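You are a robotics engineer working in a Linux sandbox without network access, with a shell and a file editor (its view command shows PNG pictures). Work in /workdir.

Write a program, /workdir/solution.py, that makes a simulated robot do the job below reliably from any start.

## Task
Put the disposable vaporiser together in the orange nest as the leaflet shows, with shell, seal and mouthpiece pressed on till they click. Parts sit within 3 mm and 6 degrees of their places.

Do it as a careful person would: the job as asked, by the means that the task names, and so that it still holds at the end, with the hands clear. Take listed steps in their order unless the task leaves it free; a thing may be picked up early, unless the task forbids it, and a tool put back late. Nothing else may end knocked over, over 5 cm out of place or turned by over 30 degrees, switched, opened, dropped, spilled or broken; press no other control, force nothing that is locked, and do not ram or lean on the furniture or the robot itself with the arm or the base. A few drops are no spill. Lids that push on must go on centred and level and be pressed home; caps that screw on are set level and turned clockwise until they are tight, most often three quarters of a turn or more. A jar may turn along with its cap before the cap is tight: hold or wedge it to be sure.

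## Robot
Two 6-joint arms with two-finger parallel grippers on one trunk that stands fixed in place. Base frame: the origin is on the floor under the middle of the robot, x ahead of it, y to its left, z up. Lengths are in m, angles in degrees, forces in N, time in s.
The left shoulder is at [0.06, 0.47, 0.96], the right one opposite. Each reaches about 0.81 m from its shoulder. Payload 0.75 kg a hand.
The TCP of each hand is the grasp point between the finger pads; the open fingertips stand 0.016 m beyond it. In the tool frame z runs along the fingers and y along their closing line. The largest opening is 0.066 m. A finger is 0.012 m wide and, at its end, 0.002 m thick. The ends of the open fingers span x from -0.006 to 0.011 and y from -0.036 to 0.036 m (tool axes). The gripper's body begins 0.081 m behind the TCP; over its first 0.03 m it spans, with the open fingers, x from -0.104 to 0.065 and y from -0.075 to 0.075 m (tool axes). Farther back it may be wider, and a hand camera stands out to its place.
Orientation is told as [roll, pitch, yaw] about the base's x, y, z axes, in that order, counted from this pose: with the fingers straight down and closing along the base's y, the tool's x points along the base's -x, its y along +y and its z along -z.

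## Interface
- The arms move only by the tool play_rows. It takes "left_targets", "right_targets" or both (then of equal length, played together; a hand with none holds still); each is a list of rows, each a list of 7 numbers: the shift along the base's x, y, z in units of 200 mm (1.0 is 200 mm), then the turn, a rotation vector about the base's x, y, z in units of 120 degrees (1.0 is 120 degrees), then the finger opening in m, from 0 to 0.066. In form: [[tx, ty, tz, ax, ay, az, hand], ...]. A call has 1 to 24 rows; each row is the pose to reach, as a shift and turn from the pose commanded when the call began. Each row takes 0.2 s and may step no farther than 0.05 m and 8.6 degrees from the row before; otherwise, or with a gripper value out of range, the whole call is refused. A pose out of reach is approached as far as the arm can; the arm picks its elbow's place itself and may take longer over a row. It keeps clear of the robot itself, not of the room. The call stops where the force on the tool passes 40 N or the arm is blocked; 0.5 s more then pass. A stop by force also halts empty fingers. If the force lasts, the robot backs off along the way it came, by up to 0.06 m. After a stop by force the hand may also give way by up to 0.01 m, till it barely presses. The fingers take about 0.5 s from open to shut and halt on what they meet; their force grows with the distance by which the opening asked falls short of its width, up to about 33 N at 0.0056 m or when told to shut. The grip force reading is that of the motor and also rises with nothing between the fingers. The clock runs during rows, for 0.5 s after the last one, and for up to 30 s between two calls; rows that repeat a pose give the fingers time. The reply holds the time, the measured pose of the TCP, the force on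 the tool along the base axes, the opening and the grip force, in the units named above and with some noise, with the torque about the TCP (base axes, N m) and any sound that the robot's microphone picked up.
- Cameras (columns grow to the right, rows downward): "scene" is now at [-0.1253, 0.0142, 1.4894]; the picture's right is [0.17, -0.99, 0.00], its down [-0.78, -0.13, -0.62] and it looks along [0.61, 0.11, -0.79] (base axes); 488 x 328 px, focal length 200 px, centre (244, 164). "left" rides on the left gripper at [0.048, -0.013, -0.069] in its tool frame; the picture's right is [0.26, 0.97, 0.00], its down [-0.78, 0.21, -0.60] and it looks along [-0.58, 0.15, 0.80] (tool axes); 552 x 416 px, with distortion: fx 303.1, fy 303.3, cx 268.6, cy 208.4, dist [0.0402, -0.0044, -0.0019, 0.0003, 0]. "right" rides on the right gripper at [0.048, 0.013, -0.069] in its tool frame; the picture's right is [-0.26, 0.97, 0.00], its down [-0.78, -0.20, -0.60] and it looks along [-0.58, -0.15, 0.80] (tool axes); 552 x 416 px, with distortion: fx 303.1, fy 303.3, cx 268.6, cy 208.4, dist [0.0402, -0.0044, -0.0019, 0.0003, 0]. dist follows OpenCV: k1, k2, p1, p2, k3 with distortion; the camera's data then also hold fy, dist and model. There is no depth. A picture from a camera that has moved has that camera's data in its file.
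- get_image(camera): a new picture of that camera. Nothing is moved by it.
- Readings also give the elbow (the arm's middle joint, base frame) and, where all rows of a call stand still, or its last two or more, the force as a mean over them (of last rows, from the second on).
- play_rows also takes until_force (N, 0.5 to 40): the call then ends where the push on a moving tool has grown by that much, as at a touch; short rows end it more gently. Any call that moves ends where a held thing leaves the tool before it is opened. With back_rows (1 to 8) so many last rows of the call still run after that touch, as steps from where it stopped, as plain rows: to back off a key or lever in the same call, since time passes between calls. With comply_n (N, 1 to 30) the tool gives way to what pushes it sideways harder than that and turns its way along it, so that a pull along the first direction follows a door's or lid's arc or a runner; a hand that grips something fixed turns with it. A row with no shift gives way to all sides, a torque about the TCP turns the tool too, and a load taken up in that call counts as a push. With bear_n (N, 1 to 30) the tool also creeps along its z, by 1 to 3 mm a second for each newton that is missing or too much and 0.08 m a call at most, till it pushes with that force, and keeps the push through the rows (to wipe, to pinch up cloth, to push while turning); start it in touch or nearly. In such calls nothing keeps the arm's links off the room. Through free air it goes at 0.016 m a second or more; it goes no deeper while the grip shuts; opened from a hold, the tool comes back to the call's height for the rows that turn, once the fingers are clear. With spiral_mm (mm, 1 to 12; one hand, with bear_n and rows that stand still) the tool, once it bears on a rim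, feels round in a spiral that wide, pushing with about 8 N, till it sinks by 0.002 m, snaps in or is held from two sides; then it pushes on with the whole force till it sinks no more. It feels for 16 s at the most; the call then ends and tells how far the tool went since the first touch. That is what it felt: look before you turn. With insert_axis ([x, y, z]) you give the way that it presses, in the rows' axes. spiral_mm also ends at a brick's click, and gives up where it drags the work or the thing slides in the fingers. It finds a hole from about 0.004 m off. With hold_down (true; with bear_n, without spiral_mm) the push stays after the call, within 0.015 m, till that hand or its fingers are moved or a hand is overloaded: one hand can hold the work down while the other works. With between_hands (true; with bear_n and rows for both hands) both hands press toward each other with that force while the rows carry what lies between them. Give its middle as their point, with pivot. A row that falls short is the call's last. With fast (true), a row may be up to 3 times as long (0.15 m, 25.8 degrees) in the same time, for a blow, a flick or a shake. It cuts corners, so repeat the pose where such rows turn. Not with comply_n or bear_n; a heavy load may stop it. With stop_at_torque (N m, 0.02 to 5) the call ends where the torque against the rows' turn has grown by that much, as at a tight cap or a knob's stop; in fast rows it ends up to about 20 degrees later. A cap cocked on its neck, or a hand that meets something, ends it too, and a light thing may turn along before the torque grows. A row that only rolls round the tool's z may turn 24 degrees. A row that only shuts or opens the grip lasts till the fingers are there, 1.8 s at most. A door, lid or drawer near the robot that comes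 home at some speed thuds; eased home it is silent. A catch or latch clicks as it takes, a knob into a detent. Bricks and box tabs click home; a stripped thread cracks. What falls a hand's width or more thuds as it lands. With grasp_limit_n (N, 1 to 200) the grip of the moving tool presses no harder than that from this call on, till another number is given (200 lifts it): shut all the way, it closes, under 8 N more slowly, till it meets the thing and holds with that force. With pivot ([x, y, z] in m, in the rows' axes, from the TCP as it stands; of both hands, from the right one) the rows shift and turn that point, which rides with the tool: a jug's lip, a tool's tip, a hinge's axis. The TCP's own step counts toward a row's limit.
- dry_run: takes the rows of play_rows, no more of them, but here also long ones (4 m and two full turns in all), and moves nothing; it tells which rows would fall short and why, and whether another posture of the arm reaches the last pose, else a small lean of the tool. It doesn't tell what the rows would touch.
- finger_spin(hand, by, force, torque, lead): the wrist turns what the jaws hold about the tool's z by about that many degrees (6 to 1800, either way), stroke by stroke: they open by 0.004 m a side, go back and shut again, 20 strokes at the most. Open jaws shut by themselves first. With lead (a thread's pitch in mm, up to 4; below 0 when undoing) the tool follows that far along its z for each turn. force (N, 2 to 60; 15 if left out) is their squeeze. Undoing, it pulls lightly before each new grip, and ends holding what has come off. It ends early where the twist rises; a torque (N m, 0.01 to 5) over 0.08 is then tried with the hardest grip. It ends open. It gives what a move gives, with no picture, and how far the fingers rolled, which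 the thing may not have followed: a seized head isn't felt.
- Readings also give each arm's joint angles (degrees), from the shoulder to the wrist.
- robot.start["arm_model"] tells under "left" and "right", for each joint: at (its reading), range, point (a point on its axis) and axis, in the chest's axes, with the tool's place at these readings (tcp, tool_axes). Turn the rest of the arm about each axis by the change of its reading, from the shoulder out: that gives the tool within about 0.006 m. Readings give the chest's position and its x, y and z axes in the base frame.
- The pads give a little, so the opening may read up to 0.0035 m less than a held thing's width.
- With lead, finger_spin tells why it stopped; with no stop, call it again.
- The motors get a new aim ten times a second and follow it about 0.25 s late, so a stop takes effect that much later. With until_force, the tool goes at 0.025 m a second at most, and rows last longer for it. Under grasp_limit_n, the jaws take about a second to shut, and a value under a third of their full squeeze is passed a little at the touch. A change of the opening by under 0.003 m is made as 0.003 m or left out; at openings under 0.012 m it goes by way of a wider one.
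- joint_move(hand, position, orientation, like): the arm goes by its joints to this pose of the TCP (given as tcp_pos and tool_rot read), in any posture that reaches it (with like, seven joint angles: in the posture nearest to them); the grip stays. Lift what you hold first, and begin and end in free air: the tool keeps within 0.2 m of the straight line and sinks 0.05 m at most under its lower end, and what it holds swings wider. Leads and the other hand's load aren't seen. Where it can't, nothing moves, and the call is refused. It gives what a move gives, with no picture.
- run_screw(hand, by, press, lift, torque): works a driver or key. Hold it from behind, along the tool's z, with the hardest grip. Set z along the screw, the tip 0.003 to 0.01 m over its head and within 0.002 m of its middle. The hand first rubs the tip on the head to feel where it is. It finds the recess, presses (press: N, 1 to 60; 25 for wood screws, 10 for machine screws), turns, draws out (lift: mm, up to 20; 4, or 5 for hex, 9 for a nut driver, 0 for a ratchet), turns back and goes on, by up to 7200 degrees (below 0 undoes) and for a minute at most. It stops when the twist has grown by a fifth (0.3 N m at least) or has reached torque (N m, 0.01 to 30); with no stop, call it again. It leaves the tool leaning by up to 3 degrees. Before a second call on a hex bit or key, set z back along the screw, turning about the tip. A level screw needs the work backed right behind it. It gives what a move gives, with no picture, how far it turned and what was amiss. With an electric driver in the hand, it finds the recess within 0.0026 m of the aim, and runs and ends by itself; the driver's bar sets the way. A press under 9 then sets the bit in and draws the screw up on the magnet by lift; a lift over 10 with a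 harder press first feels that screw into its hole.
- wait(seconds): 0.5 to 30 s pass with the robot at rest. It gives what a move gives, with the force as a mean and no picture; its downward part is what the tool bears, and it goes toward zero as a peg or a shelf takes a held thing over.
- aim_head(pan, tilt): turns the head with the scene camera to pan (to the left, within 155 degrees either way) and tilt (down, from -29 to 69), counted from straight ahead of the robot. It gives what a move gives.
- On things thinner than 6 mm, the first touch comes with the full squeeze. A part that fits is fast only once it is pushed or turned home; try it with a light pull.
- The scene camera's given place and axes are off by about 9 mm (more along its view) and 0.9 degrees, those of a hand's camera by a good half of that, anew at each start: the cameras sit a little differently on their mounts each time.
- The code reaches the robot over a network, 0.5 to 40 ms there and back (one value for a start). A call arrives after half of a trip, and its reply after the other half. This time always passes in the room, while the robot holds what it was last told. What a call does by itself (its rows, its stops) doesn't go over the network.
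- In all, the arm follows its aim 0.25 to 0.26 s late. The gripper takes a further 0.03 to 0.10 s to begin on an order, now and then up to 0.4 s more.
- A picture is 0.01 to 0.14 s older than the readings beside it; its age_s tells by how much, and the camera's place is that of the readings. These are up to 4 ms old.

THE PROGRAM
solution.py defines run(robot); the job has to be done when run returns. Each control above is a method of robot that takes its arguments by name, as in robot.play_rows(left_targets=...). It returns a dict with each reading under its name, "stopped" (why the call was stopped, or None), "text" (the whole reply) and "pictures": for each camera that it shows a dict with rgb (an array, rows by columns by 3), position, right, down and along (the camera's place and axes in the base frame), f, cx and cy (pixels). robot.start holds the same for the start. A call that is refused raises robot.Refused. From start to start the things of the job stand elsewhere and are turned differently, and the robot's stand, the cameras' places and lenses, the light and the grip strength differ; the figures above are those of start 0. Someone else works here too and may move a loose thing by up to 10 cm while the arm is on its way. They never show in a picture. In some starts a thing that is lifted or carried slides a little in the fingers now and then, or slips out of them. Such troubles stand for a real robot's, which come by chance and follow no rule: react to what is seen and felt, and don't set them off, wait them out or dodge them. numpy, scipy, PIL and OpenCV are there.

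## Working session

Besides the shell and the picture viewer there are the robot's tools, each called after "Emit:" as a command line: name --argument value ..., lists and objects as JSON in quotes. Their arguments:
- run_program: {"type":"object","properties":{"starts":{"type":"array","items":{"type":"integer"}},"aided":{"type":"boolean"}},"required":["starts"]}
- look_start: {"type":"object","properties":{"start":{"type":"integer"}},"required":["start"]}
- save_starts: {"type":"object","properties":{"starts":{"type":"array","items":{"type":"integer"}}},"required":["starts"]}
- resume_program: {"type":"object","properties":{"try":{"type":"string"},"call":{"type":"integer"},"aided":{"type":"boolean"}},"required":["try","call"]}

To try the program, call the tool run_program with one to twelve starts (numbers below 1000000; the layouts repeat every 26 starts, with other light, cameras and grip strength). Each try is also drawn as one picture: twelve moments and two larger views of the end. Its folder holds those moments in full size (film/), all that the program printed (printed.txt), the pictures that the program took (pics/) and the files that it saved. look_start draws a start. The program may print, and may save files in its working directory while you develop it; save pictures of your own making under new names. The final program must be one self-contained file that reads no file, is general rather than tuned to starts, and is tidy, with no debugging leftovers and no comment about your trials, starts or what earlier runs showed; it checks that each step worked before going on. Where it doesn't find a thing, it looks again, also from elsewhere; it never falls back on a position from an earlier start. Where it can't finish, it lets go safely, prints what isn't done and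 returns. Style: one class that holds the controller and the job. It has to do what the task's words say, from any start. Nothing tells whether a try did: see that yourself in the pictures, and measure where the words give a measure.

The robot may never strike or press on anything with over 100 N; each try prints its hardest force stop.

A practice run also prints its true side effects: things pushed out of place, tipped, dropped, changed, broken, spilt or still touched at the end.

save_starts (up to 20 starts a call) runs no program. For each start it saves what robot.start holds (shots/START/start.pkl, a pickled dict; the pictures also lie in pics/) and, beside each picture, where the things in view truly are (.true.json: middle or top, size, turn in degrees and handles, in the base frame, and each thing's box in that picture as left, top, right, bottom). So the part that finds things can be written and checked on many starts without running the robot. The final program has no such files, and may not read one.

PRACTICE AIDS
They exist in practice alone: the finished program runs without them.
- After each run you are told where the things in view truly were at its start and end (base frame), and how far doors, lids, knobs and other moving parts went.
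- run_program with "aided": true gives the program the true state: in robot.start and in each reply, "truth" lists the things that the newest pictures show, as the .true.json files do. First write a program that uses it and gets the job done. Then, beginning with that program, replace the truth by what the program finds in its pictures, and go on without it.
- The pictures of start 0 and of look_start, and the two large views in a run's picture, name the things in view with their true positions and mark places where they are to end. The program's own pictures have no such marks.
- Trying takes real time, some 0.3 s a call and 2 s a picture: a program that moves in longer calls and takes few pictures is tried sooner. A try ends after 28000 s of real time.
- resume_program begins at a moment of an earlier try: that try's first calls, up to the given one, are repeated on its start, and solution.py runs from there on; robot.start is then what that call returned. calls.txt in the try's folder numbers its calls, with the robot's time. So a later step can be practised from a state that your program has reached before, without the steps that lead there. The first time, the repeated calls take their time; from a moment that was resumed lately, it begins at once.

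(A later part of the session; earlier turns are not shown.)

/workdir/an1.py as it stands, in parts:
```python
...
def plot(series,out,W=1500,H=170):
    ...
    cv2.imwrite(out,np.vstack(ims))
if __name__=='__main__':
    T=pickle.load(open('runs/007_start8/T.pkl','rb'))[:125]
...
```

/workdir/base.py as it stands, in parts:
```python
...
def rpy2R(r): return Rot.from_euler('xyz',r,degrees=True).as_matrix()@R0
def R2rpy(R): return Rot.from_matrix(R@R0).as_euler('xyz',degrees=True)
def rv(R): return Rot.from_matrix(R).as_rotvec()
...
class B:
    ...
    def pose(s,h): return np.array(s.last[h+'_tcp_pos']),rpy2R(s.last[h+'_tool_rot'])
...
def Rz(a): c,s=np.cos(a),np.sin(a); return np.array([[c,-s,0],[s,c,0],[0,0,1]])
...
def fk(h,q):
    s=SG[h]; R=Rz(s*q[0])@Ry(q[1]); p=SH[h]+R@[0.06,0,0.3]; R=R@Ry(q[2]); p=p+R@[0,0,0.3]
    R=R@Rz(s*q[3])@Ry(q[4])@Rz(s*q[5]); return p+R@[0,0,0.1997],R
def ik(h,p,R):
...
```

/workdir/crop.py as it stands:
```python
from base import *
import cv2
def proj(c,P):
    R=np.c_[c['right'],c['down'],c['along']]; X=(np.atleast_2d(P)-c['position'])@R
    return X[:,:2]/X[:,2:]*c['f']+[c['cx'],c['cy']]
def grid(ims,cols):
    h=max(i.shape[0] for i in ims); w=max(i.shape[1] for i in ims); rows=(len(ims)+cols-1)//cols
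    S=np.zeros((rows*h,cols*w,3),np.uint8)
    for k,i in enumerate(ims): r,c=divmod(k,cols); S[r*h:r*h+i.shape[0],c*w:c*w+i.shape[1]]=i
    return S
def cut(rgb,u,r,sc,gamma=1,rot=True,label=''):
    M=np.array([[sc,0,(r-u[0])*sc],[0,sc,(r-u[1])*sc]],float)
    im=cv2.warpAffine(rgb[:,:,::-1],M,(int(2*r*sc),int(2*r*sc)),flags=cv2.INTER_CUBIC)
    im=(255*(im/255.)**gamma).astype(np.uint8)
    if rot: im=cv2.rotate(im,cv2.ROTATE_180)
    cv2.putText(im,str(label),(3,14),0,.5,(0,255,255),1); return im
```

View /workdir/v/a.png

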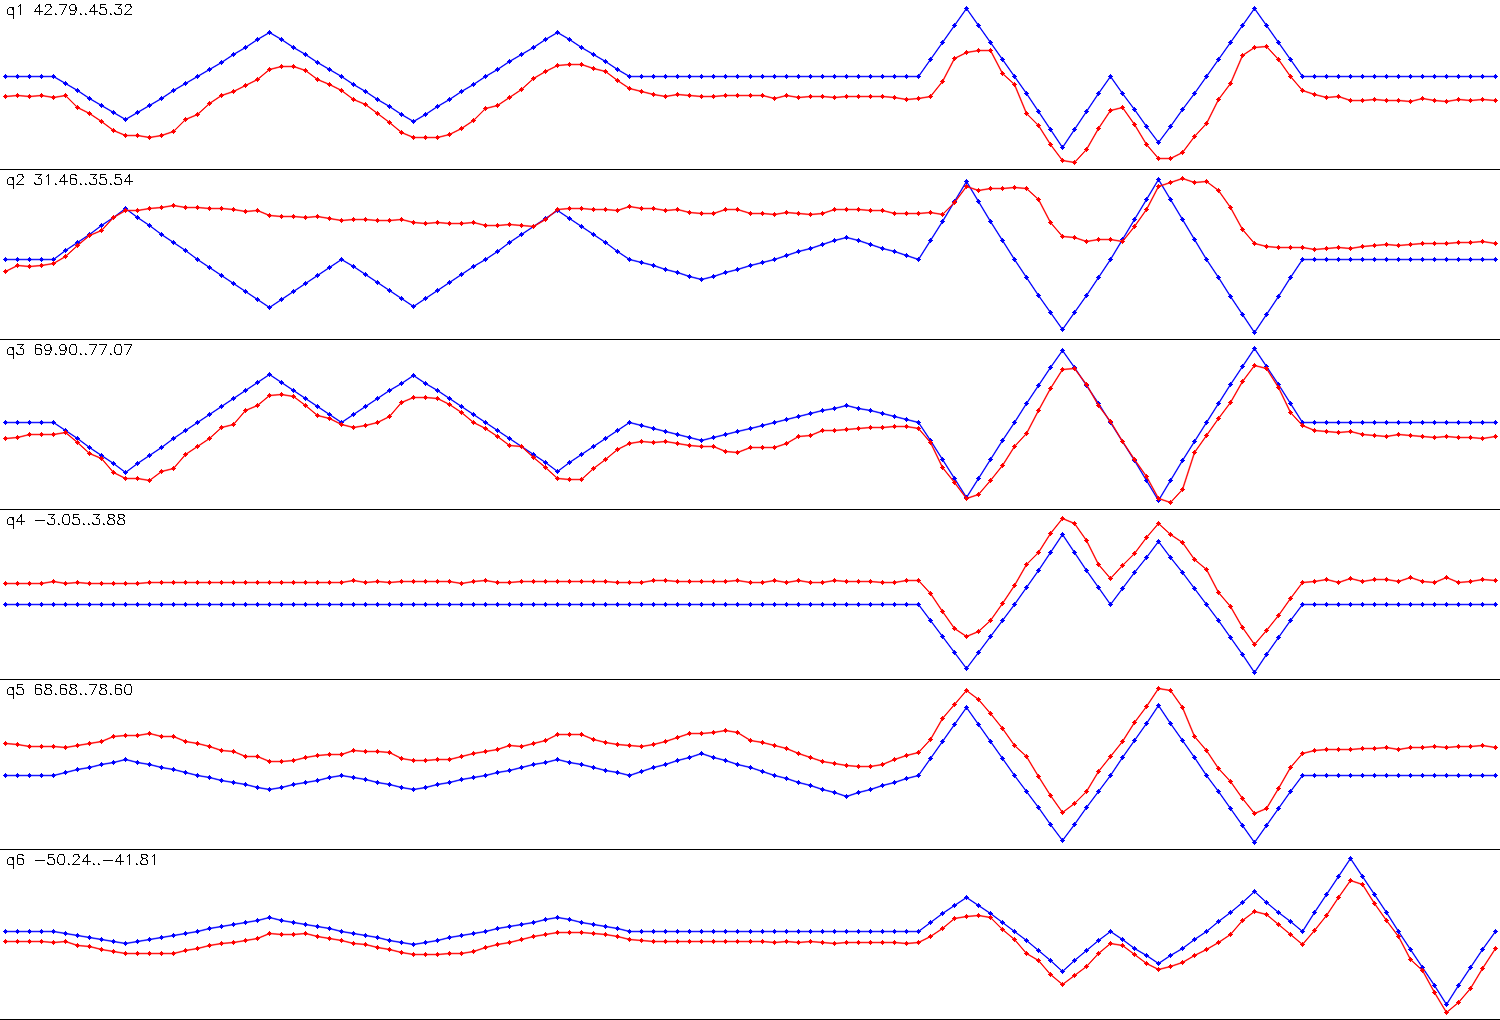

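```bash
cd /workdir
cat > solution.py <<'E'
import sys,os
sys.path.insert(0,'/workdir')
from base import *
def run(robot):
    b=B(robot); T=[]; rng=np.random.default_rng(1)
    def jm(p,R):
        for h in p:
            b.last=robot.joint_move(hand=h,position=list(p[h]),orientation=list(R2rpy(R[h])),like=list(np.degrees(np.insert(ik(h,np.array(p[h]),R[h]),2,0))))
            b.cmd[h]=[np.array(p[h]),R[h],0.066]
    def both(q,hold):
        kw={}
        for h in q:
            p,R=fk(h,q[h]); p0,R0_,g=b.cmd[h]; w=np.degrees(rv(R@R0_.T)); n=2
            rows=[[float(x) for x in list((p-p0)*(i+1)/n/0.2)+list(w*(i+1)/n/120)+[g]] for i in range(n)]
            kw[h+'_targets']=rows+[rows[-1]]*hold; b.cmd[h]=[p,R,g]
        b.last=robot.play_rows(**kw)
        if b.last['stopped']: print(b.last['text'])
    def rec(tag):
        T.append((tag,b.last['clock'],{h:(ik(h,*b.cmd[h][:2]),ik(h,*b.pose(h)),b.last[h+'_wrist_force'],b.last[h+'_ft_torque']) for h in b.cmd}))
    for k,(pl,pr,rl,rr) in enumerate([([0.42,0.12,0.92],[0.3,-0.3,0.9],[0,0,-90],[0,0,0]),([0.3,0.3,0.9],[0.42,-0.12,0.93],[0,0,0],[0,0,90])]):
        hs=['right','left'] if k==0 else ['left','right']
        P={'left':pl,'right':pr}; RR={'left':rpy2R(rl),'right':rpy2R(rr)}
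        jm({h:P[h] for h in hs},RR); print(b.last['text']) if k==0 else 0
        rec('jm'); q0={h:ik(h,*b.cmd[h][:2]) for h in hs}
        d={h:np.zeros(6) for h in hs}
        for i in range(50):
            for h in hs: d[h]=np.clip(d[h]+rng.normal(0,1,6)*[.5,1.6,1.,1,1,1],-2.5,2.5)
            both({h:q0[h]+np.radians(d[h]) for h in hs},2); rec('s%d'%k)
            if i%5==4: b.last=robot.wait(seconds=2); rec('w%d'%k)
    pickle.dump(T,open('T.pkl','wb'))
E
```

```text
(no output)
```

Emit:
run_program --starts '[8,34]'

```text
start 8: the program ran to its end; ended at 193 s after 124 calls; force stops 0; side effects: none; picture: runs/008_start8/film.png
truly, at the start (base frame, m): end cap middle [0.249, 0.029, 0.768], turned -88.0 degrees; filled core middle [0.42, 0.21, 0.806], turned -90.0 degrees; teal shell middle [0.343, 0.11, 0.772], turned -43.0 degrees; top seal middle [0.401, -0.114, 0.771], turned -139.0 degrees; mouthpiece middle [0.359, -0.023, 0.771], turned -53.0 degrees; belt stop key middle [0.54, -0.085, 0.825], slid to -0.0 (shut 0.0, open 0.005); belt start key middle [0.54, -0.022, 0.825], slid to -0.0 (shut 0.0, open 0.005); counter zero key middle [0.54, -0.148, 0.825], slid to -0.0 (shut 0.0, open 0.005); emergency stop middle [0.533, -0.225, 0.843], slid to -0.0 (shut 0.0, open 0.009); belt speed dial middle [0.648, -0.098, 0.825], turned to 70.0 degrees (shut 0.0, open 140.0); main switch of the belt middle [0.648, -0.022, 0.825], turned to 90.0 degrees (shut 0.0, open 90.0); bench lamp switch middle [0.648, -0.174, 0.825], turned to 90.0 degrees (shut 0.0, open 90.0); call lamp switch middle [0.648, -0.25, 0.825], turned to 0.0 degrees (shut 0.0, open 90.0); reject bin middle [0.61, 0.15, 0.802], turned -90.0 degrees; tester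 power switch middle [0.573, -0.397, 0.81], turned to 90.0 degrees (shut 0.0, open 90.0)
truly, at the end (base frame, m): end cap middle [0.249, 0.029, 0.768], turned -88.0 degrees; filled core middle [0.42, 0.21, 0.806], turned -90.0 degrees; teal shell middle [0.343, 0.11, 0.772], turned -43.0 degrees; top seal middle [0.401, -0.114, 0.771], turned -139.0 degrees; mouthpiece middle [0.359, -0.023, 0.771], turned -53.0 degrees; belt stop key middle [0.54, -0.085, 0.825], slid to -0.0 (shut 0.0, open 0.005); counter zero key middle [0.54, -0.148, 0.825], slid to -0.0 (shut 0.0, open 0.005); emergency stop middle [0.533, -0.225, 0.843], slid to -0.0 (shut 0.0, open 0.009); belt speed dial middle [0.648, -0.098, 0.825], turned to 70.0 degrees (shut 0.0, open 140.0); main switch of the belt middle [0.648, -0.022, 0.825], turned to 90.0 degrees (shut 0.0, open 90.0); call lamp switch middle [0.648, -0.25, 0.825], turned to 0.0 degrees (shut 0.0, open 90.0); reject bin middle [0.61, 0.15, 0.802], turned -90.0 degrees; tester power switch middle [0.573, -0.397, 0.81], turned to 90.0 degrees (shut 0.0, open 90.0); middle right parts cabinet drawer middle [0.725, 0.324, 0.858], slid to 0.0 (shut 0.0, open 0.125); top right parts cabinet drawer middle [0.725, 0.324, 0.929], slid to 0.0 (shut 0.0, open 0.125); leaflet middle [0.834, 0.055, 0.983], turned -90.0 degrees
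truly, parts that move: belt stop key slides from 0 (shut) to 5 (open) mm: -0 at the start, -0 to -0 on the way, -0 at the end; belt start key slides from 0 (shut) to 5 (open) mm: -0 at the start, -0 to -0 on the way, -0 at the end; counter zero key slides from 0 (shut) to 5 (open) mm: -0 at the start, -0 to -0 on the way, -0 at the end; emergency stop slides from 0 (shut) to 9 (open) mm: -0 at the start, -0 to -0 on the way, -0 at the end; belt speed dial turns from 0 (shut) to 140 (open) degrees: 70 at the start, 70 to 70 on the way, 70 at the end; main switch of the belt turns from 0 (shut) to 90 (open) degrees: 90 at the start, 90 to 90 on the way, 90 at the end; bench lamp switch turns from 0 (shut) to 90 (open) degrees: 90 at the start, 90 to 90 on the way, 90 at the end; call lamp switch turns from 0 (shut) to 90 (open) degrees: 0 at the start, 0 to 0 on the way, 0 at the end
clock: 4.1
left_tcp_pos: [0.4159, 0.1216, 0.914]
left_tool_rot: [-0.8, 1.1, -90.0]
left_wrist_force: [-4.7, 4.3, 0.6]
left_ft_torque: [0.08, 0.14, 0.01]
left_finger_gap: 0.066
left_gripper_force: 0.0
left_joint angles: [44.5, 32.3, 0.0, 70.8, -0.3, 78.3, -45.5]
left_elbow: [0.2101, 0.322, 1.182]
right_tcp_pos: [0.2978, -0.3008, 0.8915]
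right_tool_rot: [-1.1, 1.4, 0.1]
right_wrist_force: [2.9, 2.5, -0.3]
right_ft_torque: [-0.08, 0.09, 0.01]
right_finger_gap: 0.066
right_gripper_force: 0.0
right_joint angles: [35.5, -1.6, 0.0, 126.2, 0.0, 57.2, 35.3]
right_elbow: [0.1021, -0.4402, 1.262]
chest position: [0.0001, -0.0, 0.96]
chest axes: [[1.0, 0.0, 0.0], [0.0, 1.0, 0.0], [0.0, 0.0, 1.0]]
head pan, tilt: [27.4, 65.5]

start 34: the program ran to its end; ended at 191 s after 124 calls; force stops 0; side effects: none; picture: runs/008_start34/film.png
truly, at the start (base frame, m): end cap middle [0.249, 0.029, 0.768], turned -88.0 degrees; filled core middle [0.42, 0.21, 0.806], turned -90.0 degrees; teal shell middle [0.343, 0.11, 0.772], turned -43.0 degrees; top seal middle [0.401, -0.114, 0.771], turned -139.0 degrees; mouthpiece middle [0.359, -0.023, 0.771], turned -53.0 degrees; belt stop key middle [0.54, -0.085, 0.825], slid to -0.0 (shut 0.0, open 0.005); counter zero key middle [0.54, -0.148, 0.825], slid to -0.0 (shut 0.0, open 0.005); emergency stop middle [0.533, -0.225, 0.843], slid to -0.0 (shut 0.0, open 0.009); belt start key middle [0.54, -0.022, 0.825], slid to -0.0 (shut 0.0, open 0.005); reject bin middle [0.61, 0.15, 0.802], turned -90.0 degrees; belt speed dial middle [0.648, -0.098, 0.825], turned to 70.0 degrees (shut 0.0, open 140.0); bench lamp switch middle [0.648, -0.174, 0.825], turned to 90.0 degrees (shut 0.0, open 90.0); main switch of the belt middle [0.648, -0.022, 0.825], turned to 90.0 degrees (shut 0.0, open 90.0); top right parts cabinet drawer middle [0.725, 0.324, 0.929], slid to 0.0 (shut 0.0, open 0.125); call lamp switch middle [0.648, -0.25, 0.825], turned to 0.0 degrees (shut 0.0, open 90.0); middle right parts cabinet drawer middle [0.725, 0.324, 0.858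], slid to 0.0 (shut 0.0, open 0.125)
truly, at the end (base frame, m): end cap middle [0.249, 0.029, 0.768], turned -88.0 degrees; filled core middle [0.42, 0.21, 0.806], turned -90.0 degrees; teal shell middle [0.343, 0.11, 0.772], turned -43.0 degrees; top seal middle [0.401, -0.114, 0.771], turned -139.0 degrees; mouthpiece middle [0.359, -0.023, 0.771], turned -53.0 degrees; belt stop key middle [0.54, -0.085, 0.825], slid to -0.0 (shut 0.0, open 0.005); counter zero key middle [0.54, -0.148, 0.825], slid to -0.0 (shut 0.0, open 0.005); emergency stop middle [0.533, -0.225, 0.843], slid to -0.0 (shut 0.0, open 0.009); main switch of the belt middle [0.648, -0.022, 0.825], turned to 90.0 degrees (shut 0.0, open 90.0); call lamp switch middle [0.648, -0.25, 0.825], turned to 0.0 degrees (shut 0.0, open 90.0); reject bin middle [0.61, 0.15, 0.802], turned -90.0 degrees; tester power switch middle [0.573, -0.397, 0.81], turned to 90.0 degrees (shut 0.0, open 90.0); middle right parts cabinet drawer middle [0.725, 0.324, 0.858], slid to 0.0 (shut 0.0, open 0.125); top right parts cabinet drawer middle [0.725, 0.324, 0.929], slid to 0.0 (shut 0.0, open 0.125); leaflet middle [0.834, 0.055, 0.983], turned -90.0 degrees; bottom right parts cabinet drawer middle [0.725, 0.324, 0.788], slid to 0.0 (shut 0.0, open 0.125)
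truly, parts that move: belt stop key slides from 0 (shut) to 5 (open) mm: -0 at the start, -0 to -0 on the way, -0 at the end; counter zero key slides from 0 (shut) to 5 (open) mm: -0 at the start, -0 to -0 on the way, -0 at the end; emergency stop slides from 0 (shut) to 9 (open) mm: -0 at the start, -0 to -0 on the way, -0 at the end; belt start key slides from 0 (shut) to 5 (open) mm: -0 at the start, -0 to -0 on the way, -0 at the end; belt speed dial turns from 0 (shut) to 140 (open) degrees: 70 at the start, 70 to 70 on the way, 70 at the end; bench lamp switch turns from 0 (shut) to 90 (open) degrees: 90 at the start, 90 to 90 on the way, 90 at the end; main switch of the belt turns from 0 (shut) to 90 (open) degrees: 90 at the start, 90 to 90 on the way, 90 at the end; top right parts cabinet drawer slides from 0 (shut) to 125 (open) mm: 0 at the start, 0 to 0 on the way, 0 at the end
clock: 3.7
left_tcp_pos: [0.418, 0.1241, 0.9143]
left_tool_rot: [-0.9, 0.9, -89.7]
left_wrist_force: [-5.7, 5.4, -0.4]
left_ft_torque: [0.04, 0.07, -0.01]
left_finger_gap: 0.0659
left_gripper_force: 0.1
left_joint angles: [44.0, 32.2, 0.0, 71.0, -0.1, 78.1, -45.7]
left_elbow: [0.2109, 0.324, 1.1821]
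right_tcp_pos: [0.2979, -0.3009, 0.8915]
right_tool_rot: [-0.9, 1.3, -0.1]
right_wrist_force: [3.0, 4.1, -0.9]
right_ft_torque: [-0.13, 0.11, 0.03]
right_finger_gap: 0.0659
right_gripper_force: 0.0
right_joint angles: [35.4, -1.7, 0.0, 126.3, 0.1, 57.0, 35.4]
right_elbow: [0.1011, -0.4408, 1.262]
chest position: [0.0002, -0.0001, 0.96]
chest axes: [[1.0, 0.0, 0.0], [0.0, 1.0, 0.0], [0.0, 0.0, 1.0]]
head pan, tilt: [-14.3, 62.3]
```

```bash
cd /workdir; cat > an2.py <<'E'
from base import *
import cv2
np.set_printoptions(linewidth=200,suppress=True,precision=2)
rows=[]
for s in (8,34):
  T=pickle.load(open(f'runs/008_start{s}/T.pkl','rb'))
  for h in('left','right'):
    for k in '01':
        I=[i for i,t in enumerate(T) if t[0]=='s'+k]
        C=np.degrees([t[2][h][0] for t in T]); Q=np.degrees([t[2][h][1] for t in T])
        o=[];ims=[]
        for j in range(6):
            x=np.array([C[i,j]-Q[i-1,j] for i in I]); y=np.array([Q[i,j]-Q[i-1,j] for i in I])
            best=min((np.std(y-(np.clip(0,x+lo,x+hi)))**2+np.mean(y-(np.clip(0,x+lo,x+hi)))**2,lo,hi) for lo in np.arange(-1,1,.03) for hi in np.arange(lo,3,.03))
            o.append('%5.2f %5.2f (%.2f)'%(best[1],best[2],best[0]**.5))
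            im=np.full((200,250,3),255,np.uint8); cv2.line(im,(125,0),(125,200),(200,)*3); cv2.line(im,(0,100),(250,100),(200,)*3)
            for a,b in zip(x,y-x): cv2.circle(im,(int(125+a*30),int(100-b*35)),2,(0,0,255),-1)
            im[:,-1]=0; im[-1]=0; ims.append(im)
        print(s,h[0],k,' | '.join(o)); 
        if s==8: rows.append(np.hstack(ims))
        W=[i for i,t in enumerate(T) if t[0]=='w'+k]
        if s==8 and h=='left' and k=='0':
            for i in W: print('     wait',Q[i-1]-C[i-1],Q[i]-Q[i-1])
cv2.imwrite('v/a.png',np.vstack(rows))
E
python3 an2.py
```

```text
8 l 0 -0.10  0.14 (0.05) |  0.29  2.63 (0.08) |  0.05  0.65 (0.13) | -0.16  0.05 (0.11) | -0.16  0.14 (0.15) | -0.16  0.23 (0.13)
     wait [-0.17  2.5   0.11 -0.14  0.05  0.41] [ 0.02 -0.07  0.08  0.   -0.01  0.02]
     wait [-0.07  0.49  0.45 -0.21  0.36  0.09] [ 0.01 -0.01  0.02  0.01 -0.15  0.01]
     wait [ 0.18  0.89  0.72  0.06 -0.11 -0.14] [ 0.    0.01 -0.09 -0.07  0.01  0.02]
     wait [-0.12  2.03  0.52 -0.09  0.44  0.05] [-0.01 -0.02 -0.17  0.07 -0.02 -0.02]
     wait [-0.01  0.37  0.42  0.12 -0.13  0.18] [ 0.02  0.08 -0.09 -0.08  0.09  0.04]
     wait [-0.08  1.78  0.07 -0.   -0.4   0.34] [ 0.05 -0.05  0.11 -0.08  0.01 -0.03]
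     wait [ 0.15  0.39  0.16  0.02 -0.04 -0.24] [ 0.03  0.07  0.04 -0.    0.03  0.03]
     wait [-0.03  0.63  0.21 -0.23  0.17  0.3 ] [-0.    0.02 -0.06  0.07 -0.03 -0.02]
     wait [ 0.01  2.42 -0.11 -0.4  -0.13  0.08] [-0.   -0.03  0.03  0.07  0.08 -0.02]
     wait [ 0.23  1.32  0.68 -0.05 -0.18 -0.07] [-0.04  0.06 -0.25 -0.    0.19 -0.03]
8 l 1 -0.10  0.20 (0.09) | -0.01  1.67 (0.09) | -0.04  0.62 (0.10) | -0.13  0.08 (0.12) | -0.13  0.17 (0.14) | -0.10  0.23 (0.18)
8 r 0 -0.13  0.11 (0.09) | -0.04  1.76 (0.07) | -0.10  0.65 (0.08) | -0.16  0.11 (0.14) | -0.22  0.26 (0.14) | -0.13  0.20 (0.18)
8 r 1 -0.16  0.14 (0.06) |  0.35  2.66 (0.07) |  0.02  0.62 (0.17) | -0.10  0.11 (0.12) | -0.13  0.14 (0.18) | -0.10  0.11 (0.13)
34 l 0 -0.16  0.17 (0.07) |  0.20  2.72 (0.10) |  0.02  0.53 (0.21) | -0.10  0.05 (0.10) | -0.16  0.14 (0.18) | -0.22  0.20 (0.14)
34 l 1 -0.22  0.08 (0.09) | -0.01  1.76 (0.08) | -0.10  0.59 (0.11) | -0.07  0.17 (0.13) | -0.16  0.26 (0.13) | -0.22  0.05 (0.18)
34 r 0 -0.10  0.17 (0.12) |  0.08  1.79 (0.07) | -0.01  0.68 (0.08) | -0.16  0.08 (0.15) | -0.19  0.35 (0.13) | -0.07  0.17 (0.21)
34 r 1 -0.19  0.11 (0.07) |  0.29  2.87 (0.10) |  0.02  0.56 (0.23) | -0.13  0.11 (0.13) | -0.19  0.20 (0.20) | -0.13  0.11 (0.17)
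```

View /workdir/v/a.png

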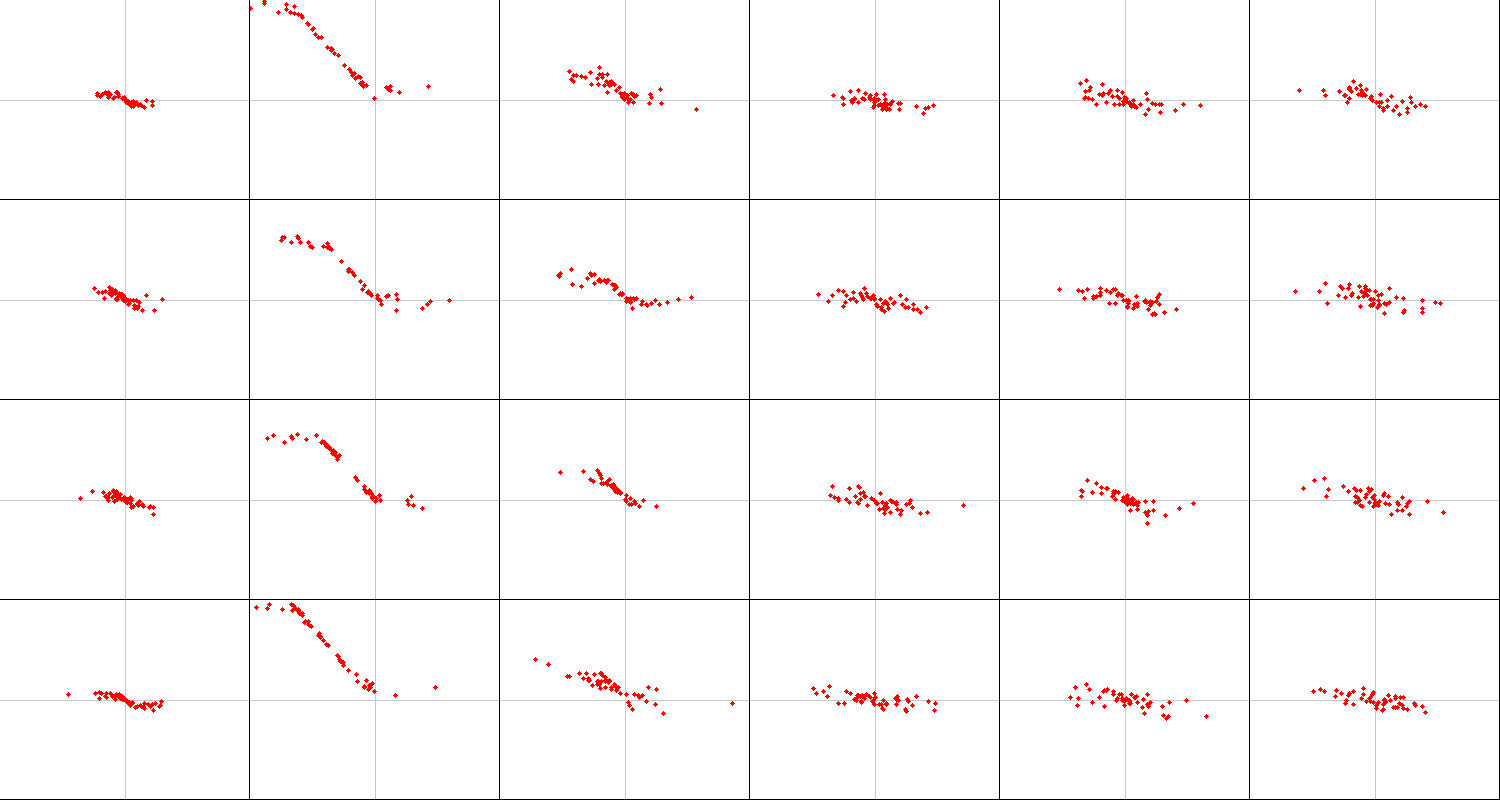

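```bash
cd /workdir
cat > vis.py <<'E'
import numpy as np, cv2
from scipy.spatial.transform import Rotation as Rot
def se3(R=None,p=(0,0,0)):
    T=np.eye(4)
    if R is not None: T[:3,:3]=R
    T[:3,3]=p; return T
def inv(T): return se3(T[:3,:3].T,-T[:3,:3].T@T[:3,3])
def expm(x): return se3(cv2.Rodrigues(np.asarray(x[3:],float))[0],x[:3])
def logm(T): return np.r_[T[:3,3],Rot.from_matrix(T[:3,:3]).as_rotvec()]
def app(T,P): return P@T[:3,:3].T+T[:3,3]
TABLE,DARK,WHITE,TEAL,YELLOW,ORANGE,ANY=range(7)
def ring(hx,hy,r,z,k=5,at=(0,0)):
    a=(np.arange(4)[:,None]+(np.linspace(0,1,k) if k>1 else .5))*np.pi/2
    sx=np.array([1,-1,-1,1])[:,None]; sy=np.array([1,1,-1,-1])[:,None]
    return np.c_[(sx*(hx-r)+r*np.cos(a)).ravel()+at[0],(sy*(hy-r)+r*np.sin(a)).ravel()+at[1],np.full(4*k,z)]
def sring(hx,hy,e,z,n=28,at=(0,0)):
    a=np.arange(n)*2*np.pi/n; c,s=np.cos(a),np.sin(a)
    return np.c_[hx*np.sign(c)*np.abs(c)**(2/e)+at[0],hy*np.sign(s)*np.abs(s)**(2/e)+at[1],np.full(n,z)]
def loft(rings,mats,closed=False):
    n=len(rings[0]); m=len(rings); V=np.vstack(rings); F=[]; M=[]
    mats=mats if isinstance(mats,list) else [mats]*m
    i=np.arange(n); j=(i+1)%n
    for k in range(m if closed else m-1):
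        a,b=k*n,(k+1)%m*n
        F+=[np.c_[a+i,a+j,b+j],np.c_[a+i,b+j,b+i]]; M+=[mats[k]]*(2*n)
    if not closed:
        V=np.vstack([V,rings[0].mean(0),rings[-1].mean(0)]); b=(m-1)*n
        F+=[np.c_[j,i,i*0+m*n],np.c_[b+i,b+j,i*0+m*n+1]]; M+=[mats[0]]*n+[mats[-1]]*n
    F=np.vstack(F)
    if np.linalg.det(V[F]).sum()<0: F=F[:,::-1]
    return V,F,np.array(M)
def verts(pieces): return np.vstack([p[0] for p in pieces])*1e-3
class Mesh:
    def __init__(s,pieces):
        off=np.cumsum([0]+[len(p[0]) for p in pieces])
        s.V=verts(pieces); s.F=np.vstack([p[1]+o for p,o in zip(pieces,off)]); s.M=np.concatenate([p[2] for p in pieces])
        t=s.V[s.F]; N=np.cross(t[:,1]-t[:,0],t[:,2]-t[:,0]); s.N=N/(np.linalg.norm(N,axis=1,keepdims=True)+1e-18)
        d={}
        for f,tri in enumerate(s.F.tolist()):
            for k in range(3): d.setdefault(tuple(sorted((tri[k],tri[k-1]))),[]).append(f)
        E=np.array([[*e,*f] for e,f in d.items()]); c=(s.N[E[:,2]]*s.N[E[:,3]]).sum(1); other=s.M[E[:,2]]!=s.M[E[:,3]]
        keep=(c<0.99999)|other; s.E=E[keep]; s.crease=((c<0.82)|other)[keep]
def cast(scene,rays):
    """scene: list of (mesh,T_cam_body). returns depth, body index, material"""
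    A=[];B=[];M=[]
    lo=rays[:,:2].min(0); hi=rays[:,:2].max(0)
    for b,(m,T) in enumerate(scene):
        V=app(T,m.V); t=V[m.F]; u=(V[:,:2]/np.maximum(V[:,2:],1e-3))[m.F]
        C=np.stack([np.cross(t[:,1],t[:,2]),np.cross(t[:,2],t[:,0]),np.cross(t[:,0],t[:,1])],1); det=(C[:,0]*t[:,0]).sum(1)
        k=(det<-1e-13)&(u.max(1)>lo).all(1)&(u.min(1)<hi).all(1)&(t[:,:,2].max(1)>0)
        A.append(C[k]/det[k,None,None]); B.append(np.full(k.sum(),b)); M.append(m.M[k])
    A=np.concatenate(A+[np.zeros((1,3,3))]).astype(np.float32); B=np.concatenate(B+[[-1]]); M=np.concatenate(M+[[TABLE]])
    r=rays.T.astype(np.float32); l0,l1,l2=A[:,0]@r,A[:,1]@r,A[:,2]@r
    w=np.where((l0>=0)&(l1>=0)&(l2>=0),l0+l1+l2,0); w[-1]=1e-3
    k=w.argmax(0); return 1/w[k,np.arange(len(k))],B[k].astype(int),M[k].astype(int)
class Pic:
    def __init__(s,c):
        s.f=c['f']; s.c=np.array([c['cx'],c['cy']]); K=np.array([[c['f'],0,c['cx']],[0,c.get('fy',c['f']),c['cy']],[0,0,1]]); K2=K.copy(); K2[1,1]=s.f
        h,w=c['rgb'].shape[:2]; s.size=np.array([w,h])
        mx,my=cv2.initUndistortRectifyMap(K,np.array(c.get('dist',np.zeros(5)),float),None,K2,(w,h),cv2.CV_32FC1)
        s.rgb=cv2.remap(c['rgb'].astype(np.float32),mx,my,cv2.INTER_CUBIC,borderMode=cv2.BORDER_REPLICATE).clip(0,255)
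        u,_,vt=np.linalg.svd(np.c_[c['right'],c['down'],c['along']]); s.T=se3(u@vt,c['position'])
        s.lg=cv2.GaussianBlur(s.rgb,(0,0),0.7)
    def px(s,X): return X[...,:2]/X[...,2:]*s.f+s.c
    def ray(s,u): return np.c_[(u-s.c)/s.f,np.ones(len(u))]
    def sample(s,im,u): return cv2.remap(im,u.astype(np.float32),None,cv2.INTER_LINEAR,borderMode=cv2.BORDER_REPLICATE)
def samples(pic,scene,b,step=3.):
    m,T=scene[b]; V=app(T,m.V); front=((m.N@T[:3,:3].T)*V[m.F[:,0]]).sum(1)<0
    f0,f1=front[m.E[:,2]],front[m.E[:,3]]; k=((f0!=f1)|(m.crease&f0))&(V[m.E[:,:2],2].min(1)>0.01)
    E=m.E[k]; sil=(f0!=f1)[k]; u=pic.px(V[E[:,:2]]); d=u[:,1]-u[:,0]; L=np.linalg.norm(d,axis=1)+1e-9; cum=np.cumsum(L)
    if not len(E) or cum[-1]<step: return None
    at=np.arange(step/2,cum[-1],step); e=np.searchsorted(cum,at); a=1-(cum[e]-at)/L[e]
    z=V[E[e,:2],2]; t=a*z[:,0]/(a*z[:,0]+(1-a)*z[:,1])
    X=V[E[e,0]]*(1-t[:,None])+V[E[e,1]]*t[:,None]; p=pic.px(X); n=(d/L[:,None])[e][:,::-1]*[1,-1]
    k=(p>4).all(1)&(p<pic.size-5).all(1)
    if not k.any(): return None
    e,t,X,p,n=e[k],t[k],X[k],p[k],n[k]
    z,B,M=(a.reshape(5,-1) for a in cast(scene,pic.ray(np.vstack([p+o*n for o in(-2.2,-.3,0,.3,2.2)]))))
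    k=(z[1:4].max(0)>X[:,2]-4e-4)&(z[2]>X[:,2]-6e-4)&((B[1]==b)|(B[3]==b))&(M[0]==M[1])&(M[3]==M[4])
    jump=np.abs(z[1]-z[3])>0.003
    return dict(v=E[e,:2][k],t=t[k],X=X[k],p=p[k],n=n[k],ma=M[0][k],mb=M[4][k],ba=B[0][k],bb=B[4][k],sil=(sil[e]&jump)[k],crease=m.crease[:1].repeat(k.sum()))
def profile(pic,S,R):
    s=np.arange(-R-1,R+1.01,0.5); p,n=S['p'],S['n']; tg=n[:,::-1]*[1,-1]
    P=sum(pic.sample(pic.lg,(p+o*tg)[:,None]+s[None,:,None]*n[:,None]) for o in(-1.2,0,1.2))/3
    D=(P[:,2:]-P[:,:-2]); return s[1:-1],np.linalg.norm(D,axis=2),P[:,1:-1]
def peaks(s,G):
    a,b,c=G[:,:-2],G[:,1:-1],G[:,2:]; ok=(b>a)&(b>=c)
    return s[1:-1]+0.25*(a-c)/np.minimum(a-2*b+c,-1e-6)*ok,b*ok
def classes(rgb,wb=(1,1,1)):
    c=cv2.GaussianBlur(rgb,(0,0),0.8)*np.float32(wb)+6; a=np.log(c[...,0]/c[...,1]); b=np.log(c[...,2]/c[...,1]); v=c.max(2)
    sg=lambda x:1/(1+np.exp(-np.clip(x,-20,20)))
    grey=sg((a+.17)/.04)*sg((.3-a)/.05)*sg((b+.25)/.04)
    teal=sg((-a-.4)/.07)*sg((b+.04)/.025)
    return np.stack([sg((-a-.17)/.04)*(1-teal),grey*sg((100-v)/12),grey*sg((v-85)/12),teal,sg((a+.05)/.04)*sg((.33-a)/.04)*sg((-b-.25)/.04),sg((a-.33)/.04)*sg((-b-.3)/.06),np.full(a.shape,.5)],2).astype(np.float32)
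def labels(pic,scene,sc=1):
    tri=[];Z=[];M=[]
    for m,T in scene:
        V=app(T,m.V); t=V[m.F]; k=(((m.N@T[:3,:3].T)*t[:,0]).sum(1)<0)&(t[:,:,2].min(1)>0.005)
        tri.append(pic.px(t[k])); Z.append(np.linalg.norm(t[k].mean(1),axis=1)); M.append(m.M[k])
    tri=np.concatenate(tri);Z=np.concatenate(Z);M=np.concatenate(M); L=np.zeros(pic.size[::-1]//sc,np.uint8)
    for i in np.lexsort((-Z,M==ORANGE)): cv2.fillConvexPoly(L,np.round(tri[i]/sc*16).astype(np.int32),int(M[i]),shift=4)
    return L
def shift(pic,scene,R=45):
    L=labels(pic,scene); C=classes(pic.rgb); sc=0
    near=cv2.dilate((L>0).astype(np.uint8),np.ones((11,11)))>0
    for m in np.unique(L):
        if m==ANY: continue
        t=((L==m)&near).astype(np.float32); sc=sc+cv2.matchTemplate(cv2.copyMakeBorder(C[...,m],R,R,R,R,cv2.BORDER_CONSTANT,value=.5),t,cv2.TM_CCORR)
    y,x=np.unravel_index(sc.argmax(),sc.shape); return np.array([x-R,y-R]),sc.max()/near.sum()
def draw(pic,scene,bodies,sc=3,box=None,gamma=.7,step=2.):
    im=cv2.resize((255*(pic.rgb[:,:,::-1]/255)**gamma).astype(np.uint8),None,fx=sc,fy=sc,interpolation=cv2.INTER_CUBIC); P=[]
    for b in bodies:
        S=samples(pic,scene,b,step)
        if S is None: continue
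        P.append(S['p'])
        for p in (S['p']+.5)*sc-.5: cv2.circle(im,(int(p[0]*4+.5),int(p[1]*4+.5)),3,(255,0,255),-1,cv2.LINE_AA,2)
    if box and P and len(np.vstack(P)):
        P=np.vstack(P); c=(P.min(0)+P.max(0))/2*sc
        im=cv2.getRectSubPix(im,(int(box*sc),int(box*sc)),tuple(map(float,c)))
    return im
E
cat > shapes.py <<'E'
from vis import *
def box(x0,x1,y0,y1,z0,z1,m): return loft([ring((x1-x0)/2,(y1-y0)/2,0,z,1,((x0+x1)/2,(y0+y1)/2)) for z in(z0,z1)],m)
def disc(r,z0,z1,at,m,k=4): return loft([sring(r,r,2,z,16,at) for z in(z0,z1)],m)
def rect(x0,x1,y0,y1,z): return ring((x1-x0)/2,(y1-y0)/2,0,z,1,((x0+x1)/2,(y0+y1)/2))
def flip(p,sx,sy): return (p[0]*[sx,sy,1],p[1] if sx*sy>0 else p[1][:,::-1],p[2])
# fixture frame: x = wide axis (base -y), y = base +x, origin on the table under nest centre
NEST=dict(px=55,py=26,ph=6,xi=20.7,xo=29,ey=21.5,h=25,cx=2.,cz=3.,sx=11.,yi=13.2,yo=21.,sh=25.,scx=2.,scz=3.,bx=45,br=4.2,bh=3.,
          hx=-110.,hy=0.,qx=38,qy=16,qh=3,wx=22,wy=14,wh=28,vx=16,vy=8,cbx=31,cbr=3.5,cbh=3.)
def nest(d):
    g=type('',(),d); o=[box(-g.px,g.px,-g.py,g.py,0,g.ph,WHITE)]
    end=loft([rect(g.xi,g.xo,-g.ey,g.ey,g.ph),rect(g.xi,g.xo,-g.ey,g.ey,g.h-g.cz),rect(g.xi+g.cx,g.xo,-g.ey,g.ey,g.h)],ORANGE)
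    side=loft([rect(g.sx,g.xi,g.yi,g.yo,g.ph),rect(g.sx,g.xi,g.yi,g.yo,g.sh-g.scz),rect(g.sx,g.xi,g.yi+g.scx,g.yo,g.sh)],ORANGE)
    for s in(1,-1): o+=[flip(end,s,1),flip(side,s,1),flip(side,s,-1),disc(g.br,g.ph,g.ph+g.bh,(s*g.bx,0),ANY)]
    a=(g.hx,g.hy)
    o+=[loft([ring(g.qx,g.qy,0,z,1,a) for z in(0,g.qh)],WHITE),loft([ring(g.wx,g.wy,0,g.qh,1,a),ring(g.wx,g.wy,0,g.wh,1,a),ring(g.vx,g.vy,0,g.wh,1,a),ring(g.vx,g.vy,0,6,1,a)],WHITE)]
    for s in(1,-1): o.append(disc(g.cbr,g.qh,g.qh+g.cbh,(g.hx+s*g.cbx,g.hy),ANY))
    return o
CORE=dict(bx=14.,by=7.,bz=38.,ox=0.,oy=0.,tx=16.,ty=9.,e=3.,z0=41.,z1=71.,c=1.,pr=1.3,ph=80.,rx=15.5,ry=8.5)
def core(d):
    g=type('',(),d)
    return [loft([ring(g.bx,g.by,2,z,3,(g.ox,g.oy)) for z in(0,g.bz)],DARK),loft([sring(g.rx,g.ry,g.e,z) for z in(g.bz,g.z0)],WHITE),
            loft([sring(g.tx,g.ty,g.e,g.z0),sring(g.tx,g.ty,g.e,g.z1-g.c),sring(g.tx-g.c,g.ty-g.c,g.e,g.z1)],YELLOW),disc(g.pr,g.z1,g.ph,(0,0),WHITE)]
CAP=dict(x=20.,y=12.5,r=8.,f=5.,ux=18.,uy=10.5,ur=6.,h=16.,c=1.,cz=2.,ix=15.,iy=7.5,ir=3.,ic=1.,icz=1.5,fl=4.)
def cap(d):
    g=type('',(),d)
    return [loft([ring(g.x,g.y,g.r,0),ring(g.x,g.y,g.r,g.f),ring(g.ux,g.uy,g.ur,g.f),ring(g.ux,g.uy,g.ur,g.h-g.cz),ring(g.ux-g.c,g.uy-g.c,g.ur-g.c,g.h),ring(g.ix,g.iy,g.ir,g.h),ring(g.ix-g.ic,g.iy-g.ic,g.ir-g.ic,g.h-g.icz),ring(g.ix-g.ic,g.iy-g.ic,g.ir-g.ic,g.fl)],DARK)]
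SHELL=dict(x=20.,y=12.5,r=8.,h=78.,b0=69.,b1=74.,w=1.5)
def shell(d):
    g=type('',(),d)
    return [loft([ring(g.x,g.y,g.r,z) for z in(0,g.b0,g.b1,g.h)]+[ring(g.x-g.w,g.y-g.w,g.r-g.w,z) for z in(g.h,0)],[TEAL,WHITE,TEAL,TEAL,TEAL,TEAL],True)]
SEAL=dict(x=17.5,y=10.,r=6.,c0=1.,z0=3.,z1=5.,z2=8.,z3=10.,z4=14.,z5=18.,g=1.,c1=1.,nr=4.5,h=21.,hr=2.3)
def seal(d):
    g=type('',(),d); R=lambda o,z:ring(g.x-o,g.y-o,g.r-o,z)
    return [loft([R(g.c0,0),R(0,g.z0),R(0,g.z1),R(g.g,(g.z1+g.z3)/2),R(0,g.z3),R(0,g.z4),R(g.c1,g.z5)],WHITE),loft([sring(g.nr,g.nr,2,g.z5,16),sring(g.nr,g.nr,2,g.h,16),sring(g.hr,g.hr,2,g.h,16),sring(g.hr,g.hr,2,g.z5+.1,16)],[WHITE,WHITE,DARK,DARK])]
MOUTH=dict(x=20.,y=12.5,r=8.,w=1.5,z1=15.,x2=17.,y2=10.,r2=6.,z2=19.,x3=12.,y3=6.5,r3=4.,z3=25.,x4=10.5,y4=5.,r4=3.,z4=35.,h=36.,c=1.)
def mouth(d):
    g=type('',(),d)
    return [loft([ring(g.x-g.w,g.y-g.w,g.r-g.w,13),ring(g.x-g.w,g.y-g.w,g.r-g.w,0),ring(g.x,g.y,g.r,0),ring(g.x,g.y,g.r,g.z1),ring(g.x2,g.y2,g.r2,g.z2),ring(g.x3,g.y3,g.r3,g.z3),ring(g.x4,g.y4,g.r4,g.z4),ring(g.x4-g.c,g.y4-g.c,g.r4-g.c,g.h)],DARK)]
SH_={'nest':(nest,NEST),'core':(core,CORE),'cap':(cap,CAP),'shell':(shell,SHELL),'seal':(seal,SEAL),'mouth':(mouth,MOUTH)}
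E
cat > fit1.py <<'E'
from shapes import *
from base import Rz,Rx,Ry,pickle
from crop import grid
import sys,os
np.set_printoptions(linewidth=200,suppress=True,precision=2)
def match(pic,S,R,C,sig):
    s,G,P=profile(pic,S,R); o,g=peaks(s,G)
    n=S['n'][:,None]; u=S['p'][:,None]+s[None,1:-1,None]*n; i=np.arange(len(u))[:,None]; j=np.arange(u.shape[1])[None]
    CA=np.concatenate([pic.sample(C[...,:4].copy(),u-2.2*n),pic.sample(C[...,4:].copy(),u-2.2*n)],2); CB=np.concatenate([pic.sample(C[...,:4].copy(),u+2.2*n),pic.sample(C[...,4:].copy(),u+2.2*n)],2)
    w=(CA[i,j,S['ma'][:,None]]+.15)*(CB[i,j,S['mb'][:,None]]+.15)
    sc=np.minimum(g,40)**.7*w*np.exp(-.5*(o/sig)**2); k=sc.argmax(1); i=i[:,0]
    return o[i,k],np.clip((g[i,k]-2)/12,0,1)*np.minimum(w[i,k]*2,1)
def jac(pic,S):
    X=S['X']; n=S['n']; a=np.c_[n,-(n*X[:,:2]).sum(1)/X[:,2]]*pic.f/X[:,2:]
    return a
def fitall(views,objs,par,free,sched,prior=(0.01,0.08),verbose=True,psig=1.0):
    """views: dict(pic,T,C); objs: list of (shape name,T_world,fit?)"""
    keys=[(n,k) for n in free for k in free[n]]; p0={k:par[k[0]][k[1]] for k in keys}
    for R,sig,useshape in sched:
        meshes={n:Mesh(SH_[n][0](par[n])) for n in {o[0] for o in objs}}; dV={}
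        if useshape:
            for n,k in keys: dV[n,k]=(verts(SH_[n][0]({**par[n],k:par[n][k]+.01}))-meshes[n].V)/.01
        nk=len(keys); H=np.zeros((nk+6*len(views),)*2); g=np.zeros(len(H)); res=[]
        for vi,v in enumerate(views):
            pic=v['pic']; Ti=inv(v['T']); scene=[(meshes[o[0]],Ti@o[1]) for o in objs]+v.get('occ',[]); sl=slice(nk+6*vi,nk+6*vi+6); rr=[]
            for b,o in enumerate(objs):
                if not o[2]: continue
                S=samples(pic,scene,b,2.5)
                if S is None or len(S['p'])<3: continue
                r,w=match(pic,S,R,v['C'],sig); w=w/(1+(r/(sig*.5))**2)**2/.5**2*.3*(np.maximum(S['ba'],S['bb'])<len(objs))
                a=jac(pic,S); J=np.zeros((len(r),len(H))); J[:,sl]=-np.c_[a,np.cross(S['X'],a)]
                ab=a@scene[b][1][:3,:3]
                for ki,k in enumerate(keys):
                    if k in dV and k[0]==o[0]: J[:,ki]=((dV[k][S['v'][:,0]]*(1-S['t'][:,None])+dV[k][S['v'][:,1]]*S['t'][:,None])*ab).sum(1)
                H+=J.T@(J*w[:,None]); g+=J.T@(w*r); rr.append(r[w>.02])
            W=np.repeat(prior,3)**-2.; H[sl,sl]+=np.diag(W); g[sl]-=W*logm(inv(pic.T)@v['T']); res.append(np.median(np.abs(np.concatenate(rr))) if rr else 9)
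        for ki,k in enumerate(keys): H[ki,ki]+=1/psig**2+20; g[ki]-=(par[k[0]][k[1]]-p0[k])/psig**2
        x=np.linalg.solve(H,g)
        for ki,k in enumerate(keys): par[k[0]][k[1]]+=x[ki]*useshape
        for vi,v in enumerate(views): v['T']=v['T']@expm(x[nk+6*vi:nk+6*vi+6])
    if verbose:
        print(np.array(res)); sd=np.sqrt(np.diag(np.linalg.inv(H)))
        print(' '.join('%s=%.2f(%.2f)'%(k[1],par[k[0]][k[1]],sd[i]) for i,k in enumerate(keys)))
    return meshes
def coarse(v,scene):
    d,sc=shift(v['pic'],scene); X=app(scene[0][1],scene[0][0].V).mean(0); u=v['pic'].px(X)
    a,b=v['pic'].ray(np.array([u,u+d])); w=np.cross(b,a)/np.linalg.norm(a)/np.linalg.norm(b)
    v['T']=v['T']@expm(np.r_[0,0,0,w]); return d
def load(ids,f='runs/006_start8/log.pkl'):
    L=pickle.load(open(f,'rb')); V=[]
    for i in ids:
        p=Pic(L[i]['pic']); V.append(dict(pic=p,T=p.T.copy(),C=classes(p.rgb),id=i,read=L[i]['read'],hand=L[i]['hand']))
    return V
def getpar():
    par={n:dict(SH_[n][1]) for n in SH_}
    if os.path.exists('par.pkl'):
        for n,d in pickle.load(open('par.pkl','rb')).items(): par[n].update({k:v for k,v in d.items() if k in par[n]})
    return par
def show(views,objs,meshes,out,cols,sc,box,gamma=.8):
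    cv2.imwrite(out,grid([draw(v['pic'],[(meshes[o[0]],inv(v['T'])@o[1]) for o in objs],[b for b,o in enumerate(objs) if o[2]],sc,box,gamma) for v in views],cols))
if __name__=='__main__':
    par=getpar(); V=load(range(16,39)); Rn=Rz(-np.pi/2)
    objs=[('nest',se3(Rn,[.42,.1,.76]),1),('core',se3(Rn,[.42,.21,.766]),1)]
    M={n:Mesh(SH_[n][0](par[n])) for n in('nest','core')}
    print([tuple(map(int,coarse(v,[(M[o[0]],inv(v['T'])@o[1]) for o in objs]))) for v in V])
    M=fitall(V,objs,par,{},[(14,10,0)]*3+[(8,6,0)]*3)
    M=fitall(V,objs,par,{'nest':[k for k in NEST if k not in('hx',)],'core':[k for k in CORE if k!='ph']},[(10,8,1)]*5+[(6,4,1)]*6+[(4,2.5,1)]*6+[(3,1.5,1)]*4,psig=2)
    pickle.dump(par,open('par.pkl','wb')); pickle.dump({v['id']:v['T'] for v in V},open('camT.pkl','wb'))
    show([V[i] for i in(0,5,9,13,17,22)],objs,M,'v/a.png',3,1.15,None)
E
time python3 fit1.py
```

```text
[(45, 12), (39, 45), (35, 44), (23, -13), (14, 45), (-26, 38), (-45, 4), (28, 35), (-45, -14), (-45, -15), (-12, -39), (43, 9), (4, 22), (1, 13), (0, 32), (1, 14), (-7, 23), (-45, 23), (-17, 10), (-9, 9), (-7, 7), (-2, 6), (1, 7)]
[1.77 1.13 1.04 0.62 1.17 2.11 1.68 2.34 1.06 1.45 0.99 1.38 1.34 1.6  1.8  1.35 1.45 2.16 1.26 1.18 1.33 0.99 1.13]

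[0.25 0.28 0.28 0.18 0.23 0.55 0.24 0.54 0.1  0.45 0.1  0.31 0.11 0.23 0.49 0.42 0.14 0.4  0.19 0.12 0.21 0.09 0.17]
px=51.82(0.06) py=24.83(0.03) ph=4.19(0.10) xi=20.48(0.03) xo=30.13(0.04) ey=20.10(0.04) h=22.32(0.09) cx=1.97(0.03) cz=2.20(0.08) sx=10.12(0.04) yi=13.00(0.03) yo=20.04(0.03) sh=22.17(0.09) scx=1.97(0.04) scz=2.21(0.10) bx=45.38(0.07) br=4.11(0.05) bh=1.93(0.15) hy=-0.28(0.05) qx=37.26(0.06) qy=14.71(0.03) qh=0.04(0.07) wx=21.57(0.04) wy=13.77(0.03) wh=20.19(0.07) vx=14.64(0.06) vy=8.27(0.07) cbx=30.57(0.06) cbr=3.94(0.04) cbh=3.06(0.11) bx=13.54(0.08) by=7.22(0.06) bz=34.39(0.10) ox=0.74(0.09) oy=-1.65(0.07) tx=15.49(0.05) ty=9.13(0.03) e=2.70(0.03) z0=37.71(0.09) z1=65.91(0.10) c=0.01(0.02) pr=1.01(0.04) rx=15.57(0.08) ry=8.99(0.07)
real	0m54.533s
user	1m31.314s
sys	0m6.614s
```

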